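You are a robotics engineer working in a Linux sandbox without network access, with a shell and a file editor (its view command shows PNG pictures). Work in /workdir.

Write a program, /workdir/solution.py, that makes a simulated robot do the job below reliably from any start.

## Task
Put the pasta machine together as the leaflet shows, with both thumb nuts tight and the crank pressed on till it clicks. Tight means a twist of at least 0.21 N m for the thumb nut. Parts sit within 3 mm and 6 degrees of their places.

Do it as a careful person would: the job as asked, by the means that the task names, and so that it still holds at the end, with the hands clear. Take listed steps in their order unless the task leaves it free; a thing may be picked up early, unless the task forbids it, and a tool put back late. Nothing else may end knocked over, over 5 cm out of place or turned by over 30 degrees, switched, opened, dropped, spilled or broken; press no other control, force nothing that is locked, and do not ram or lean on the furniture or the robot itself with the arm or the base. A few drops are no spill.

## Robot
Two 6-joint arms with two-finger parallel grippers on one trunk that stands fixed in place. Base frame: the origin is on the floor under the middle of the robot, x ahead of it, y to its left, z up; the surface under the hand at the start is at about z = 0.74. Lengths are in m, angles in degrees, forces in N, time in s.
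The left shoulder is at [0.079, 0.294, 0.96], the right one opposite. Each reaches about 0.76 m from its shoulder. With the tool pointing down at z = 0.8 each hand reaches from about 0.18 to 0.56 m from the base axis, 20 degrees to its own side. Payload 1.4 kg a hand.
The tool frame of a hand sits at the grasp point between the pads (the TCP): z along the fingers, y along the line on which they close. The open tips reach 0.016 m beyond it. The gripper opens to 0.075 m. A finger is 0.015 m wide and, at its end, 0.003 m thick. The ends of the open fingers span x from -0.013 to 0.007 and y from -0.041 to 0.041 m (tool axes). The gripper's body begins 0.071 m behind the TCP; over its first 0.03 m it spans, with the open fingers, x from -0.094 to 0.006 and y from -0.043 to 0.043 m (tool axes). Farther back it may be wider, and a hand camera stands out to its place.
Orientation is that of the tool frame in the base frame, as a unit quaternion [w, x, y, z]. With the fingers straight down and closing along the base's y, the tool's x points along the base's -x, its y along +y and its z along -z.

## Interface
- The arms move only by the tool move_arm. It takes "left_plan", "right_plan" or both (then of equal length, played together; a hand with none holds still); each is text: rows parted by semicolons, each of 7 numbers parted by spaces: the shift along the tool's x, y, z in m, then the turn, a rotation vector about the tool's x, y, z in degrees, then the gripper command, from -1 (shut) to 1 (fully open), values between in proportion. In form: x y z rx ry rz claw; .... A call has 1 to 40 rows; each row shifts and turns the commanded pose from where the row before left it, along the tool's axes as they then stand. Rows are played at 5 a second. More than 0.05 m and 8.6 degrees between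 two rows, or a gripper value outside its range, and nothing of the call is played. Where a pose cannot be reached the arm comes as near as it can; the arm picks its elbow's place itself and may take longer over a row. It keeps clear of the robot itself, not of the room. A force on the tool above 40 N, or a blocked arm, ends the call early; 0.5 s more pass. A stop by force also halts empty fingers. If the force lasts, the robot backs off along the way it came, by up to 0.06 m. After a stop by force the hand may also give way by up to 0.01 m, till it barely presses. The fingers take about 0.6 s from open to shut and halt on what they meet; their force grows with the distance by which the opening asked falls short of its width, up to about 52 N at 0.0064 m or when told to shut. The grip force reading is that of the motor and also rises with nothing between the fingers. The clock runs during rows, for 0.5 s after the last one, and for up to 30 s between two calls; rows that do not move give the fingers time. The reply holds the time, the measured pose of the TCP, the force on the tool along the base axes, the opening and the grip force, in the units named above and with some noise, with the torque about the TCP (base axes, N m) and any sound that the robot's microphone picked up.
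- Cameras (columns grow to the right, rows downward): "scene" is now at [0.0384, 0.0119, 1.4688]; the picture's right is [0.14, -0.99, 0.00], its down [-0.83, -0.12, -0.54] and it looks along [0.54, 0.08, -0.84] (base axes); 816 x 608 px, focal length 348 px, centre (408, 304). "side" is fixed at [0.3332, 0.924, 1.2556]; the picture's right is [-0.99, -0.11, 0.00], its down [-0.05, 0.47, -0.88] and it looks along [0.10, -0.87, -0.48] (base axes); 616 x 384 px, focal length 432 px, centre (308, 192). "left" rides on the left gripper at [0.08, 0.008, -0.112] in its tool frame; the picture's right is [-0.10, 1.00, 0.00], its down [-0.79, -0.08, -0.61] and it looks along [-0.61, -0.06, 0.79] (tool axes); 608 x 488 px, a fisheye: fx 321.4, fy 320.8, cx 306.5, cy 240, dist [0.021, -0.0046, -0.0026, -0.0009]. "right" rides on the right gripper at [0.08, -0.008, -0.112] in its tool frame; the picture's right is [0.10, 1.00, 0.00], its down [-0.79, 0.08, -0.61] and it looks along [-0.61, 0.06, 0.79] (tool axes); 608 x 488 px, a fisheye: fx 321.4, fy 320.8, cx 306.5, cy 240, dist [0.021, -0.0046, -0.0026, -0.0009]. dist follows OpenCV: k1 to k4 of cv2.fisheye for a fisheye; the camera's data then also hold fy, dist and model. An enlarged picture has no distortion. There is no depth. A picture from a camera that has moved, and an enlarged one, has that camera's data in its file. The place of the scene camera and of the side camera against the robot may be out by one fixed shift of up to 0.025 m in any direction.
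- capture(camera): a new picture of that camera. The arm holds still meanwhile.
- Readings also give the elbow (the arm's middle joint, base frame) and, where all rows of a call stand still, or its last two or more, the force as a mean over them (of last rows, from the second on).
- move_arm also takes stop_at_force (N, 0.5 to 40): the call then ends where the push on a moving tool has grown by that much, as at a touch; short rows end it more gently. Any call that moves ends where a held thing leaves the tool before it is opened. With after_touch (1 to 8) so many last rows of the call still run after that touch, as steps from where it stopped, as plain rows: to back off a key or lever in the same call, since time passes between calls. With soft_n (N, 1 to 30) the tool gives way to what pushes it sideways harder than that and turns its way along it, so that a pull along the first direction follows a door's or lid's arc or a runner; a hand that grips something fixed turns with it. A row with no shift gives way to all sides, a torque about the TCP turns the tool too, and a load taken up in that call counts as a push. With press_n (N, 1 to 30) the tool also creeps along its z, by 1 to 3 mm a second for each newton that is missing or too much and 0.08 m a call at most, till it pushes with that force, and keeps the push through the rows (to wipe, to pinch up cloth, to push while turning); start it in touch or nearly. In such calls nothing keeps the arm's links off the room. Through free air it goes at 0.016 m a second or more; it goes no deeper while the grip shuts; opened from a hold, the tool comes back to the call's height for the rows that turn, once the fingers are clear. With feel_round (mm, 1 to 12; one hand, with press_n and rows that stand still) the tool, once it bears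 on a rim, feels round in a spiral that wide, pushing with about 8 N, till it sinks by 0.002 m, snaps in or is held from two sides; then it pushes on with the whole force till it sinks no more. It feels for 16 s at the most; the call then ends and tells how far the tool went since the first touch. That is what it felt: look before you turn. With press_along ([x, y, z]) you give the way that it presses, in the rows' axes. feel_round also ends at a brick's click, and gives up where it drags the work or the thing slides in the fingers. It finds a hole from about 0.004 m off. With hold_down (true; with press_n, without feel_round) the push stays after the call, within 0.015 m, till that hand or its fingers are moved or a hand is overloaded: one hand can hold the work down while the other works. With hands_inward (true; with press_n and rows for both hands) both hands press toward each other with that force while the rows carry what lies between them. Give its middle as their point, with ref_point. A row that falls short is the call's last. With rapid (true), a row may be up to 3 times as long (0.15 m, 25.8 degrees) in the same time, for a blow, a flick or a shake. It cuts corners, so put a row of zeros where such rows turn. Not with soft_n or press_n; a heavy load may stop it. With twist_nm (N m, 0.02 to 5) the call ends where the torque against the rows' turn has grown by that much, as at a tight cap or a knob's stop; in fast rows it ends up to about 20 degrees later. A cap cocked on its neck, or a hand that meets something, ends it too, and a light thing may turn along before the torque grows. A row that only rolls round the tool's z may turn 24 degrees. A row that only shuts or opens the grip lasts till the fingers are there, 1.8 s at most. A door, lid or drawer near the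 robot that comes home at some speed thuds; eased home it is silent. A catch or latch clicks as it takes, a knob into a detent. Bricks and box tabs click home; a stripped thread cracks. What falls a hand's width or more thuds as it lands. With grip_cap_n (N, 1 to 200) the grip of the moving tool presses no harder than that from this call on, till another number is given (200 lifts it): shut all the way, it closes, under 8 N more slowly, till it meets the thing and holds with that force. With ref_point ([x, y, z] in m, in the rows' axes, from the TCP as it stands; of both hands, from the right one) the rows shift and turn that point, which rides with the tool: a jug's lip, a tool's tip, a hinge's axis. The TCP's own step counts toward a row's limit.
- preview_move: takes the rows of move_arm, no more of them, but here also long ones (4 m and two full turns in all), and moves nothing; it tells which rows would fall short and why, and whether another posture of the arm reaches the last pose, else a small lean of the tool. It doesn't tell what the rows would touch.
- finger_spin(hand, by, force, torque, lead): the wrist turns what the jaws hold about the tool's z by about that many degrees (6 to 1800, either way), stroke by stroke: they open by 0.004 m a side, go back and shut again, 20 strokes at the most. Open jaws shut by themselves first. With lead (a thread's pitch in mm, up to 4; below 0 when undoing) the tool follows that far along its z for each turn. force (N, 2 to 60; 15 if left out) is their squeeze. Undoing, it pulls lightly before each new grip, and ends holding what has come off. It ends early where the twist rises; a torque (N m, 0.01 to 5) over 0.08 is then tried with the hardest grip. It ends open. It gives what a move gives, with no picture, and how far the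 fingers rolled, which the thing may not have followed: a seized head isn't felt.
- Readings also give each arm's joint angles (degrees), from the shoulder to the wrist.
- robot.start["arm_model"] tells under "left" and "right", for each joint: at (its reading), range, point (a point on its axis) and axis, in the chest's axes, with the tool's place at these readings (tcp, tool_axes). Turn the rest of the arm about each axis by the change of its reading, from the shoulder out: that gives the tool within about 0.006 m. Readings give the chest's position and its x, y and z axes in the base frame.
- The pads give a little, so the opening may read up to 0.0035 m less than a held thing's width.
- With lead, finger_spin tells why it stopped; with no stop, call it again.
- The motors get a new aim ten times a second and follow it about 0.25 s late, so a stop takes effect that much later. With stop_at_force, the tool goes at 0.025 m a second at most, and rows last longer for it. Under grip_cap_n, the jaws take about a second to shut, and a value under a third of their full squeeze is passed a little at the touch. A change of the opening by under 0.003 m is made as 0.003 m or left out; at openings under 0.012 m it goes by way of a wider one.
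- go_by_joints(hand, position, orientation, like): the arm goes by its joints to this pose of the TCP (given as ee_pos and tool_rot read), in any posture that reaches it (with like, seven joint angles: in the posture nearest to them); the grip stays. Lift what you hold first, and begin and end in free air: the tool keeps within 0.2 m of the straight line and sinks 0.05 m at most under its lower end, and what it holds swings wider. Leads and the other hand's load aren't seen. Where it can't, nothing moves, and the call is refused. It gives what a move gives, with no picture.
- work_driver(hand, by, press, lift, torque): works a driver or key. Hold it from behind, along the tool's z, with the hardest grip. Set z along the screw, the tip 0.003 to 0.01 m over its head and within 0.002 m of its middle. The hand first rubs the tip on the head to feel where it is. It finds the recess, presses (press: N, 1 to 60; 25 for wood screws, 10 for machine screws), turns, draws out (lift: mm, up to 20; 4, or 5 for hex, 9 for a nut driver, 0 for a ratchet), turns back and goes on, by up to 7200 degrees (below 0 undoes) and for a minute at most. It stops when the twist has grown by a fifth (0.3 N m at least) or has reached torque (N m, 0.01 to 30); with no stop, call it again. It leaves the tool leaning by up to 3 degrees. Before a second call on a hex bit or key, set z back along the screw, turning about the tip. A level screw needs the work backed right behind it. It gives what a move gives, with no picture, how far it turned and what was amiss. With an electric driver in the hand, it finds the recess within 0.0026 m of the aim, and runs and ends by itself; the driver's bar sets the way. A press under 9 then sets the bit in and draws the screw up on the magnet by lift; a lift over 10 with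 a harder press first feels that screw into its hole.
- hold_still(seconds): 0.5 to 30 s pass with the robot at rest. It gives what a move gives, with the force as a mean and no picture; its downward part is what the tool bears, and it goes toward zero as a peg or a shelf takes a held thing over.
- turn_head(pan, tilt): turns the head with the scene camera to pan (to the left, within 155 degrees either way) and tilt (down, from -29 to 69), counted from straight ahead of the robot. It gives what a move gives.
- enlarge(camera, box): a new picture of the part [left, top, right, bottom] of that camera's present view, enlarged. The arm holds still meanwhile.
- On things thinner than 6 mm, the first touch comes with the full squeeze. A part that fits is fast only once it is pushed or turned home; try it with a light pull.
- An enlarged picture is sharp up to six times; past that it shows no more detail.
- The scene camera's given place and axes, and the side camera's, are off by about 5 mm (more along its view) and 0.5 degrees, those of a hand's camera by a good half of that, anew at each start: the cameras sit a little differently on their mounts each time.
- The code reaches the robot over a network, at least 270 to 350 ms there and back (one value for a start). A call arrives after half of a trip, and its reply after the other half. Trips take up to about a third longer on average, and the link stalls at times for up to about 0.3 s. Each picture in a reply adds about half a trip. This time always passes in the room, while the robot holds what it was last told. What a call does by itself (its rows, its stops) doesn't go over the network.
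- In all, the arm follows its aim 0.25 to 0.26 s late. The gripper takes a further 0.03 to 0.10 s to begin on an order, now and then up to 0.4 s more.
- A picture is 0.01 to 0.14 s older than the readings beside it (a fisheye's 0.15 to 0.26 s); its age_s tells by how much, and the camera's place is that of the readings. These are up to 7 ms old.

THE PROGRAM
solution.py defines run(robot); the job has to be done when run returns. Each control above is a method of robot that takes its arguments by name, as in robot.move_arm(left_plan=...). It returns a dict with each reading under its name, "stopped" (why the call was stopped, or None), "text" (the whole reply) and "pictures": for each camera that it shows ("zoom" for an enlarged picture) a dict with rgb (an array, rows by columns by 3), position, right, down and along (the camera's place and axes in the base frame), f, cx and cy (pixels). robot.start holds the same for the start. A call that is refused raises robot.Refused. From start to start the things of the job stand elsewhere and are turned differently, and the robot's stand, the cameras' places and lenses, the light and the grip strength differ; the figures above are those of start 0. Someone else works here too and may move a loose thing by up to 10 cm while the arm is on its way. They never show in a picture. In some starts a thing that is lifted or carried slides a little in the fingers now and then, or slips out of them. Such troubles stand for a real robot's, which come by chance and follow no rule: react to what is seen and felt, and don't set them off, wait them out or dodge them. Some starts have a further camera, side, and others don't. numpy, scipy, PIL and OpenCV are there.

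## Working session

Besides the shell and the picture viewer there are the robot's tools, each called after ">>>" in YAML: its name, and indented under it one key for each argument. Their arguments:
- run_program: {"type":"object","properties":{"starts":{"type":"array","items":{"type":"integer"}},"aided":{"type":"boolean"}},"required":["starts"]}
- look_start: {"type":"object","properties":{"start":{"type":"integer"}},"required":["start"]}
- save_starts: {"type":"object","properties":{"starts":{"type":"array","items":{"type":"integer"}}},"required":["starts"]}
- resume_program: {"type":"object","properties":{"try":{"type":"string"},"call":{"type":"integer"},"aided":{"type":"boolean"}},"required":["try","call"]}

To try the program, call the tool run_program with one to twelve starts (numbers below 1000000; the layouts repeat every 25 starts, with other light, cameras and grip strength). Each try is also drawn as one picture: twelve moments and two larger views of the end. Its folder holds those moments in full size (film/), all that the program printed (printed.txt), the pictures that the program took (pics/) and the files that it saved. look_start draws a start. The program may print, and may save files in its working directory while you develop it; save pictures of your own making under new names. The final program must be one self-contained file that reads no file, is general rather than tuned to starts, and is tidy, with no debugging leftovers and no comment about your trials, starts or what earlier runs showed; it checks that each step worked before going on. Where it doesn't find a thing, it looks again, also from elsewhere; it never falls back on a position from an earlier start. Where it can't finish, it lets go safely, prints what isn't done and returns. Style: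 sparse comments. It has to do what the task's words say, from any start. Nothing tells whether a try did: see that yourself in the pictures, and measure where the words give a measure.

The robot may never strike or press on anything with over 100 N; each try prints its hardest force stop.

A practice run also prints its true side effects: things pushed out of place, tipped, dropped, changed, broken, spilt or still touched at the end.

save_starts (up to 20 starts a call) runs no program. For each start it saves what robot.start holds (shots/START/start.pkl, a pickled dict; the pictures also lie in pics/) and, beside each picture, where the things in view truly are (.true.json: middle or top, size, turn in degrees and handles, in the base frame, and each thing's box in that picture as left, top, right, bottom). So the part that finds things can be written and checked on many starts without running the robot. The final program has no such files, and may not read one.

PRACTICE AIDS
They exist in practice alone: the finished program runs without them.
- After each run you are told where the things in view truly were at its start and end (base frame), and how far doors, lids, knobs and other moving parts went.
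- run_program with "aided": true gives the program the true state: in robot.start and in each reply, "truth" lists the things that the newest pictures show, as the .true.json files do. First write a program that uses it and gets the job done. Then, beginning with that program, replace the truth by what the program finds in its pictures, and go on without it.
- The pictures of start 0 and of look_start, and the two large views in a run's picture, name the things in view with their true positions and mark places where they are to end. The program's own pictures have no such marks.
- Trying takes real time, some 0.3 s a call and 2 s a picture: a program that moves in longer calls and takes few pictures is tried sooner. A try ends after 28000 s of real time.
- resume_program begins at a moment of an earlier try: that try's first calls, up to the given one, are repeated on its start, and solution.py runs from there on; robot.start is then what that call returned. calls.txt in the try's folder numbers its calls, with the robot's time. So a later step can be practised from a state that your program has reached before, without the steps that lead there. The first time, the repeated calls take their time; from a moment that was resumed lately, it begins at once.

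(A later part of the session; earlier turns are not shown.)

```bash
cd /workdir; wc -l src/*.py; ls runs | tail -20
```

```text
   100 src/00_math.py
   196 src/10_shape.py
   117 src/15_parts.py
   284 src/20_vision.py
   169 src/25_search.py
    71 src/30_kin.py
    70 src/35_hand.py
   216 src/40_arm.py
   220 src/50_scene.py
    88 src/60_grips.py
   224 src/65_plan.py
   132 src/67_stand.py
   231 src/70_moves.py
   217 src/75_hands.py
   309 src/80_fit.py
   140 src/90_job.py
  2784 total
026_start0
027_start0
028_start0
029_start0
030_start0
031_start0
032_start0
033_start0
034_start0
035_start0
036_start0
037_start0
038_start26
038_start27
038_start28
038_start29
038_start30
038_start31
038_start32
038_start33
```

```bash
cd /workdir; cat src/00_math.py src/10_shape.py src/15_parts.py
```

```text
"""Assembles the pasta machine: rollers, gears, blocks, keepers, nuts, feed table, guard, crank."""
import copy
import itertools
from collections import namedtuple

import cv2
import numpy as np
from scipy.optimize import least_squares
from scipy.sparse import coo_matrix, csgraph
from scipy.spatial import cKDTree
from scipy.spatial.transform import Rotation

MM = 0.001
X, Y, Z = np.eye(3)
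CUBE = np.array(list(itertools.product((-1, 1), repeat=3)))
TABLE_Z = 0.74
MAT_Z = 0.749


# ---------------------------------------------------------------- rigid motions

def unit(v):
    v = np.asarray(v, float)
    return v / (np.linalg.norm(v, axis=-1, keepdims=True) + 1e-12)


def norm(v):
    return float(np.linalg.norm(v))


def expm(w):
    return cv2.Rodrigues(np.asarray(w, float))[0]


def logm(R):
    return Rotation.from_matrix(R[:3, :3]).as_rotvec()


def pose(R=np.eye(3), p=(0, 0, 0)):
    M = np.eye(4)
    M[:3, :3], M[:3, 3] = R[:3, :3], p
    return M


def shift(*p):
    return pose(p=p if len(p) == 3 else p[0])


def turn(axis, degrees, about=np.zeros(3)):
    R = expm(unit(axis) * np.radians(degrees))
    return pose(R, about - R @ about)


def inv(M):
    return pose(M[:3, :3].T, -M[:3, :3].T @ M[:3, 3])


def apply(M, points):
    return np.asarray(points) @ M[:3, :3].T + M[:3, 3]


def twist(v):
    return pose(expm(v[3:6]), v[:3])


def untwist(M):
    return np.r_[M[:3, 3], logm(M)]


def angle(a, b):
    return float(np.degrees(np.arccos(np.clip(unit(a) @ unit(b), -1, 1))))


def gap(A, B):
    """Distance and angle between two poses."""
    return norm(A[:3, 3] - B[:3, 3]), np.degrees(norm(logm(A[:3, :3].T @ B[:3, :3])))


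def swing(a, b):
    """The least rotation that takes direction a to direction b."""
    axis = np.cross(a, b)
    if norm(axis) < 1e-9:
        axis = np.cross(a, [0.3, 0.5, 0.8])
    return turn(axis, angle(a, b))


def blend(A, B, t):
    return pose(A[:3, :3] @ expm(t * logm(A[:3, :3].T @ B[:3, :3])), A[:3, 3] + t * (B[:3, 3] - A[:3, 3]))


def heading(v):
    return float(np.degrees(np.arctan2(v[1], v[0])))


def wrap(degrees):
    return (degrees + 180) % 360 - 180


def ramp(v, low, high):
    return np.clip((v - low) / (high - low), 0, 1)
# ---------------------------------------------------------------- solids

RED, BRASS, BLACK, STEEL, WOOD, CREAM, WHITE, HOLE, MAT, CLOTH, HAND, OTHER = range(12)


class Box:
    def __init__(self, xs, ys, zs, material, fillet=0.8):
        self.lo, self.hi = np.sort(np.array([xs, ys, zs], float) * MM, axis=1).T
        self.material, self.fillet = material, fillet * MM

    def cast(self, eye, rays):
        a, b = (self.lo - eye) / rays, (self.hi - eye) / rays
        near = np.minimum(a, b)
        t = near.max(1)
        return np.where((t < np.maximum(a, b).min(1)) & (t > 0), t, np.inf), np.eye(3)[near.argmax(1)]

    def distance(self, points):
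        d = np.maximum(self.lo - points, points - self.hi)
        return np.linalg.norm(np.maximum(d, 0), axis=1) + np.minimum(d.max(1), 0)

    def edges(self, eye, spacing):
        lo, hi, r = self.lo, self.hi, self.fillet
        for k, (si, sj) in itertools.product(range(3), itertools.product((-1, 1), repeat=2)):
            i, j = (k + 1) % 3, (k + 2) % 3
            p = np.zeros(3)
            p[i], p[j] = (hi if si > 0 else lo)[i], (hi if sj > 0 else lo)[j]
            u, v = si * (eye[i] - p[i]), sj * (eye[j] - p[j])
            length = hi[k] - lo[k] - 2 * r
            if (u < 0 and v < 0) or length < spacing / 2:
                continue
            out = (0.707, 0.707) if u > 0 and v > 0 else np.abs([v, u]) / np.hypot(u, v)
            p[i] += si * r * (out[0] - 1)
            p[j] += sj * r * (out[1] - 1)
            n = int(np.ceil(length / spacing))
            points = np.tile(p, (n, 1))
            points[:, k] = lo[k] + r + length * (np.arange(n) + 0.5) / n
            yield points, np.tile(np.eye(3)[k], (n, 1))

    def skin(self, spacing):
        axes = [np.linspace(a, b, int((b - a) / spacing) + 2) for a, b in zip(self.lo, self.hi)]
        points = np.stack(np.meshgrid(*axes), -1).reshape(-1, 3)
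        return points[self.distance(points) > -1e-7]


class Rod:
    """A cylinder or cone along axis k; centre gives the two other coordinates in cyclic order."""

    def __init__(self, k, centre, span, radius, material, rims=(True, True)):
        self.k, self.i, self.j = k, (k + 1) % 3, (k + 2) % 3
        self.centre, self.span = np.array(centre, float) * MM, np.array(span, float) * MM
        self.radii = np.broadcast_to(radius, 2) * MM
        self.slope = (self.radii[1] - self.radii[0]) / (self.span[1] - self.span[0])
        self.material, self.rims = material, rims
        self.order = [self.i, self.j, k]
        self.back = np.argsort(self.order)
        r = self.radii.max()
        self.lo = np.r_[self.centre - r, self.span[0]][self.back]
        self.hi = np.r_[self.centre + r, self.span[1]][self.back]

    def local(self, points):
        return points[..., self.order] - np.r_[self.centre, 0]

    def at(self, phi, s):
        r = self.radii[0] + self.slope * (s - self.span[0])
        phi, s, r = np.broadcast_arrays(phi, s, r)
        points = np.stack([self.centre[0] + r * np.cos(phi), self.centre[1] + r * np.sin(phi), s], -1)
        return points[..., self.back]

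    def cast(self, eye, rays):
        o, d, m = self.local(eye), rays[:, self.order], self.slope
        r = self.radii[0] + m * (o[2] - self.span[0])
        a = d[:, 0] ** 2 + d[:, 1] ** 2 - (m * d[:, 2]) ** 2
        b = d[:, 0] * o[0] + d[:, 1] * o[1] - r * m * d[:, 2]
        root = b * b - a * (o[0] ** 2 + o[1] ** 2 - r * r)
        t = (-b - np.sqrt(np.maximum(root, 0))) / a
        p = o + t[:, None] * d
        t = np.where((root > 0) & (t > 0) & (p[:, 2] > self.span[0]) & (p[:, 2] < self.span[1]), t, np.inf)
        normal = unit(np.c_[unit(p[:, :2]), np.full(len(t), -m)])
        if not self.span[0] < o[2] < self.span[1]:
            end = int(o[2] > self.span[0])
            cap = (self.span[end] - o[2]) / d[:, 2]
            p = o + cap[:, None] * d
            on = (cap > 0) & (np.hypot(p[:, 0], p[:, 1]) < self.radii[end])
            t[on], normal[on] = cap[on], Z
        return t, normal[:, self.back]

    def distance(self, points):
        p = self.local(points)
        u = np.hypot(p[:, 0], p[:, 1]) - np.interp(p[:, 2], self.span, self.radii)
        v = np.maximum(self.span[0] - p[:, 2], p[:, 2] - self.span[1])
        return np.hypot(np.maximum(u, 0), np.maximum(v, 0)) + np.minimum(np.maximum(u, v), 0)

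    def edges(self, eye, spacing):
        for s, r, drawn in zip(self.span, self.radii, self.rims):
            if drawn:
                phi = np.linspace(0, 2 * np.pi, max(10, int(7 * r / spacing)), endpoint=False)
                yield self.at(phi, s), np.c_[-np.sin(phi), np.cos(phi), 0 * phi][:, self.back]
        o = self.local(eye)
        ratio = (self.radii[0] + self.slope * (o[2] - self.span[0])) / max(np.hypot(o[0], o[1]), 1e-9)
        n = int(round((self.span[1] - self.span[0]) / spacing))
        if abs(ratio) < 1 and n and self.material != HOLE:
            for side in (-1, 1):
                phi = np.arctan2(o[1], o[0]) + side * np.arccos(ratio)
                a, b = self.at(phi, self.span)
                yield a + np.outer((np.arange(n) + 0.5) / n, b - a), np.tile(unit(b - a), (n, 1))

    def skin(self, spacing):
        phi = np.linspace(0, 2 * np.pi, max(8, 4 * int(1.6 * self.radii.max() / spacing + 1)), endpoint=False)
        s = np.linspace(*self.span, int((self.span[1] - self.span[0]) / spacing) + 2)
        return self.at(phi[:, None], s[None]).reshape(-1, 3)


class Taper:
    """The solid between two rectangles, each given as (xs, ys, z)."""

    def __init__(self, first, second, material):
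        self.vertices = np.array([[(xs[i], ys[j], z) for i, j in ((0, 0), (1, 0), (1, 1), (0, 1))]
                                  for xs, ys, z in (first, second)], float) * MM
        a, b = self.vertices
        self.lines = [(ring[i - 1], ring[i]) for ring in (a, b) for i in range(4)] + list(zip(a, b))
        faces = [(a[0], a[1], a[2]), (b[0], b[1], b[2])] + [(a[i - 1], a[i], b[i]) for i in range(4)]
        normals = unit([np.cross(q - p, r - p) for p, q, r in faces])
        offsets = (normals * [p for p, _, _ in faces]).sum(1)
        sign = np.sign(offsets - normals @ self.vertices.mean((0, 1)))
        self.normals, self.offsets = normals * sign[:, None], offsets * sign
        self.lo, self.hi, self.material = self.vertices.min((0, 1)), self.vertices.max((0, 1)), material

    def cast(self, eye, rays):
        slope = rays @ self.normals.T
        t = (self.offsets - self.normals @ eye) / np.where(slope == 0, 1e-12, slope)
        enter, leave = np.where(slope < 0, t, -np.inf), np.where(slope < 0, np.inf, t).min(1)
        t = enter.max(1)
        return np.where((t < leave) & (t > 0), t, np.inf), self.normals[enter.argmax(1)]

    def distance(self, points):
        return np.maximum((points @ self.normals.T - self.offsets).max(1), Box.distance(self, points))

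    def edges(self, eye, spacing):
        for a, b in self.lines:
            n = int(np.ceil(norm(b - a) / spacing))
            yield a + np.outer((np.arange(n) + 0.5) / n, b - a), np.tile(unit(b - a), (n, 1))

    def skin(self, spacing):
        rings = np.linspace(*self.vertices, int((self.hi[2] - self.lo[2]) / spacing) + 2)
        return np.vstack([np.linspace(ring[i - 1], ring[i], int(norm(ring[i] - ring[i - 1]) / spacing) + 1,
                                      endpoint=False) for ring in rings for i in range(4)])


class Moved:
    def __init__(self, solid, offset):
        self.solid, self.offset, self.material = solid, offset, solid.material
        self.lo, self.hi = solid.lo + offset, solid.hi + offset

    def cast(self, eye, rays):
        return self.solid.cast(eye - self.offset, rays)

    def edges(self, eye, spacing):
        return ((points + self.offset, tangents) for points, tangents in self.solid.edges(eye - self.offset, spacing))


class Shape:
    def __init__(self, solids, roughness=0.0, berth=0.0):
        self.solids, self.roughness, self.berth = solids, roughness * MM, berth * MM
        self.lo, self.hi = np.min([s.lo for s in solids], 0), np.max([s.hi for s in solids], 0)
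        self.bound = Box(*np.c_[self.lo, self.hi] / MM + [-0.5, 0.5], OTHER)
        self.corners = np.array(list(itertools.product(*zip(self.lo, self.hi))))
        self.middle, self.size = (self.lo + self.hi) / 2, norm(self.hi - self.lo)
        self.girth, self.skins = np.sort(self.hi - self.lo)[1], {}

    def cast(self, eye, rays):
        """Depth, normal and material where each ray first meets the shape."""
        depth, normal, material = np.full(len(rays), np.inf), np.zeros_like(rays), np.full(len(rays), OTHER)
        rays = np.where(np.abs(rays) < 1e-9, 1e-9, rays)
        inside = self.bound.distance(eye[None])[0] < 0
        index = np.flatnonzero(np.isfinite(self.bound.cast(eye, rays)[0]) | inside)
        rays = rays[index]
        for solid in self.solids if len(index) else ():
            t, n = solid.cast(eye, rays)
            nearer = t < depth[index]
            hit = index[nearer]
            depth[hit], normal[hit], material[hit] = t[nearer], n[nearer], solid.material
        return depth, normal, material

    def distance(self, points):
        return np.min([s.distance(points) for s in self.solids if s.material != HOLE], 0)

    def edges(self, eye, spacing):
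        points, tangents = zip(*(e for s in self.solids for e in s.edges(eye, spacing)))
        return np.vstack(points), np.vstack(tangents)

    def skin(self, spacing=4 * MM):
        if spacing not in self.skins:
            points = np.vstack([s.skin(spacing) for s in self.solids if s.material != HOLE])
            points = points[self.distance(points) > -0.3 * MM]
            self.skins[spacing] = points + self.berth * np.sign(points - self.middle)
        return self.skins[spacing]
# ---------------------------------------------------------------- the machine's parts (mm)

SIDES = (-1, 1)
PLATES, MID_Y, SLOTS = (-51.2, 81.2), -18.5, (-54.5, 17.5)
PLATE_TOP, STUD_TOP, LOW_AXLE, HIGH_AXLE, THROW = 132.5, 166, 79.8, 110.4, 52.2


def frame_shape():
    solids = [Box((-115, 115), (-93.5, 93.5), (0, 12), RED, 2), Box((-30.3, 60.3), (-90.7, -74.5), (12, 12.2), WHITE, 0)]
    for x in PLATES:
        xs = (x - 6, x + 6)
        solids += [Box(xs, MID_Y + np.array([-60, 60]), (11, 73.3), RED, 0.6),
                   Rod(2, (x, MID_Y), (PLATE_TOP, STUD_TOP), 3, STEEL)]
        solids += [Box(xs, MID_Y + np.array(ys), (72.3, PLATE_TOP), RED)
                   for ys in ((-60, -42.4), (-29.6, 29.6), (42.4, 60))]
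    for s in SIDES:
        post, dowel = (15 + 35 * s, 78), (-104.6, MID_Y + 40 * s)
        solids += [Rod(2, post, (12, 82), 7, STEEL), Rod(2, post, (82, 92), 3.8, STEEL),
                   Rod(2, dowel, (12, 23.3), 4, STEEL, (True, False)), Rod(2, dowel, (23.3, 24.8), (4, 2.5), STEEL)]
    return Shape(solids)


def roller_shape(material, end=90.6, *extra):
    return Shape([Rod(0, (0, 0), (-59, 59), 15.2, material), Rod(0, (0, 0), (-90.6, end), 6, STEEL), *extra])


def bore(k, centre, span, radius):
    return Rod(k, centre, (span[0] - 0.05, span[1] + 0.05), radius, HOLE)


SHAPES = {
    "frame": frame_shape(),
    "grooved roller": roller_shape(BRASS),
    "smooth roller": roller_shape(STEEL),
    "drive roller": roller_shape(STEEL, 81.6, Rod(0, (0, 0), (81.6, 103.5), 5.7, BLACK)),
    "gear": Shape([Rod(0, (0, 0), (-7, 7), 15.53, CREAM), bore(0, (0, 0), (-7, 7), 7.3)], 0.4),
    "block": Shape([Box((-9.5, 9.5), (-11, 11), (0, 12), BRASS, 0.5),
                    Box((-5.75, 5.75), (-5.9, 5.9), (-16.5, 0), BRASS, 0.5),
                    *(Box((6.6 * s, 9.6 * s), (-11, 11), (-4.8, 0), BRASS, 0.5) for s in SIDES)]),
    "keeper": Shape([Box((-13.5, 13.5), (-52.8, 52.8), (0, 10), BLACK), bore(2, (0, 0), (0, 10), 3.66),
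                     *(Box((10.3 * s, 13.5 * s), (-52.8, 52.8), (-4, 0), BLACK, 0.5) for s in SIDES)]),
    "nut": Shape([Rod(2, (0, 0), (4.8, 16.8), 13.6, STEEL), Rod(2, (0, 0), (0, 4.8), 7.7, STEEL, (True, False)),
                  bore(2, (0, 0), (0, 16.8), 3.1)], 0.25),
    "feed table": Shape([Box((-56.1, 56.1), (-24.1, 24.1), (0, 12), WOOD),
                         *(bore(2, (35 * s, 0), (0, 12), 4.4) for s in SIDES)]),
    "guard": Shape([Box((0, 4), (-62.6, 62.6), (0, 121), RED), Box((0, 24.7), (-62.6, 62.6), (117, 121), RED),
                    Box((-22.6, 0), (-62.6, 62.6), (0, 6), RED), Box((0.3, 16.8), (-6.8, 6.8), (121, 143.4), BLACK, 2),
                    *(Box((0, 24.7), (58.6 * s, 62.6 * s), (0, 121), RED) for s in SIDES),
                    *(bore(2, (-12.8, 40 * s), (0, 6), 4.8) for s in SIDES)]),
    "crank": Shape([Rod(0, (0, 0), (0, 20.9), 10.9, STEEL), bore(0, (0, 0), (0, 2), 7.9),
                    Box((20.9, 25.3), (-11, 11), (-THROW - 2, 2), STEEL, 0.5),
                    Box((20.9, 25.3), (-3, 3), (-THROW - 10, 10), STEEL, 0.5),
                    *(Rod(0, (3 * s, z), (20.9, 25.3), 8, STEEL) for z in (2, -THROW - 2) for s in SIDES),
                    Rod(0, (0, -THROW), (25.3, 30.3), (7.6, 10.7), BLACK, (False, False)),
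                    Rod(0, (0, -THROW), (30.3, 64.8), 10.7, BLACK, (False, False)),
                    Rod(0, (0, -THROW), (64.8, 68.8), (10.7, 7.6), BLACK, (False, True))]),
    "mat": Shape([Box((-170, 170), (-135, 135), (0, 9), MAT, 1)], 1),
    "leaflet": Shape([Box((0, 3), (-210, 210), (0, 300), WHITE)], 2),
    "stand": Shape([Box((-80, 162), (-432, 432), (795, 859), OTHER), Rod(2, (0, 0), (600, 795), 75, OTHER)], berth=9),
}


class Kind:
    """A sort of part: its colour, the ways it can lie, and the turns that leave it looking the same."""

    def __init__(self, name, colour, rests, axis=Z, order=1, flips=None):
        self.name, self.shape, self.colour, self.rests = name, SHAPES[name], colour, rests
        self.axis, self.round = axis, order > 2
        self.girth = np.sort(self.shape.hi - self.shape.lo)[1 if name != "crank" else 0]
        self.lift = 4.8 * MM * ("roller" in name) + 8 * MM * (name == "feed table")
        self.least = 0.19 if "roller" in name or name == "crank" else 0.27
        self.turns = [turn(axis, 360 * i / order) for i in range(order)]
        if flips is not None:
            self.turns += [turn(flips, 180) @ S for S in self.turns]
        self.turns = np.array(self.turns)

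    def attitudes(self, step):
        """The distinct ways to lie on a table, turned about the vertical by steps."""
        for rest in self.rests:
            up = rest[2, :3]
            alike = sum(angle(S[:3, :3] @ up, up) < 1 for S in self.turns)
            for yaw in np.arange(0, 360 / alike, step):
                yield turn(Z, yaw) @ rest

    def slants(self, count):
        """Ways to lie propped up on an edge or on another thing."""
        random = np.random.default_rng(2)
        for i in range(count):
            yaw, side, tilt = random.uniform((0, 0, 10), (360, 360, 50))
            yield turn(Z, yaw) @ turn(X, tilt) @ turn(Z, side) @ self.rests[i % len(self.rests)]

    def nearest(self, M, like):
        """Of the poses that look the same as M, the one nearest to a given one."""
        options = M @ self.turns
        M = options[np.argmax((options[:, :3, :3] * like[:3, :3]).sum((1, 2)))]
        if self.round:
            M = pose(swing(like[:3, :3] @ self.axis, M[:3, :3] @ self.axis) @ like, M[:3, 3])
        return M


UPRIGHT = np.eye(4)
KINDS = {kind.name: kind for kind in (
    Kind("frame", RED, [UPRIGHT]),
    Kind("leaflet", WHITE, [turn(Y, 29)]),
    Kind("guard", RED, [UPRIGHT, turn(Y, 90), turn(Y, -100)]),
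    Kind("grooved roller", BRASS, [UPRIGHT], X, 24, Z),
    Kind("feed table", WOOD, [UPRIGHT], Z, 2),
    Kind("drive roller", STEEL, [UPRIGHT], X, 24),
    Kind("smooth roller", STEEL, [UPRIGHT], X, 24, Z),
    Kind("keeper", BLACK, [UPRIGHT], Z, 2),
    Kind("crank", STEEL, [turn(X, 90), turn(X, -90)]),
    Kind("block", BRASS, [UPRIGHT, turn(Y, 90), turn(X, 90), turn(X, 180)], Z, 2),
    Kind("gear", CREAM, [UPRIGHT, turn(Y, 90)], X, 24, Z),
    Kind("nut", STEEL, [UPRIGHT, turn(X, 90), turn(X, 180)], Z, 24),
)}
WEIGHTS = {"guard": 1.0, "grooved roller": 2.0, "feed table": 0.5, "drive roller": 2.0, "smooth roller": 2.0,
           "keeper": 0.5, "crank": 0.5, "block": 0.3, "gear": 0.1, "nut": 0.2}
```

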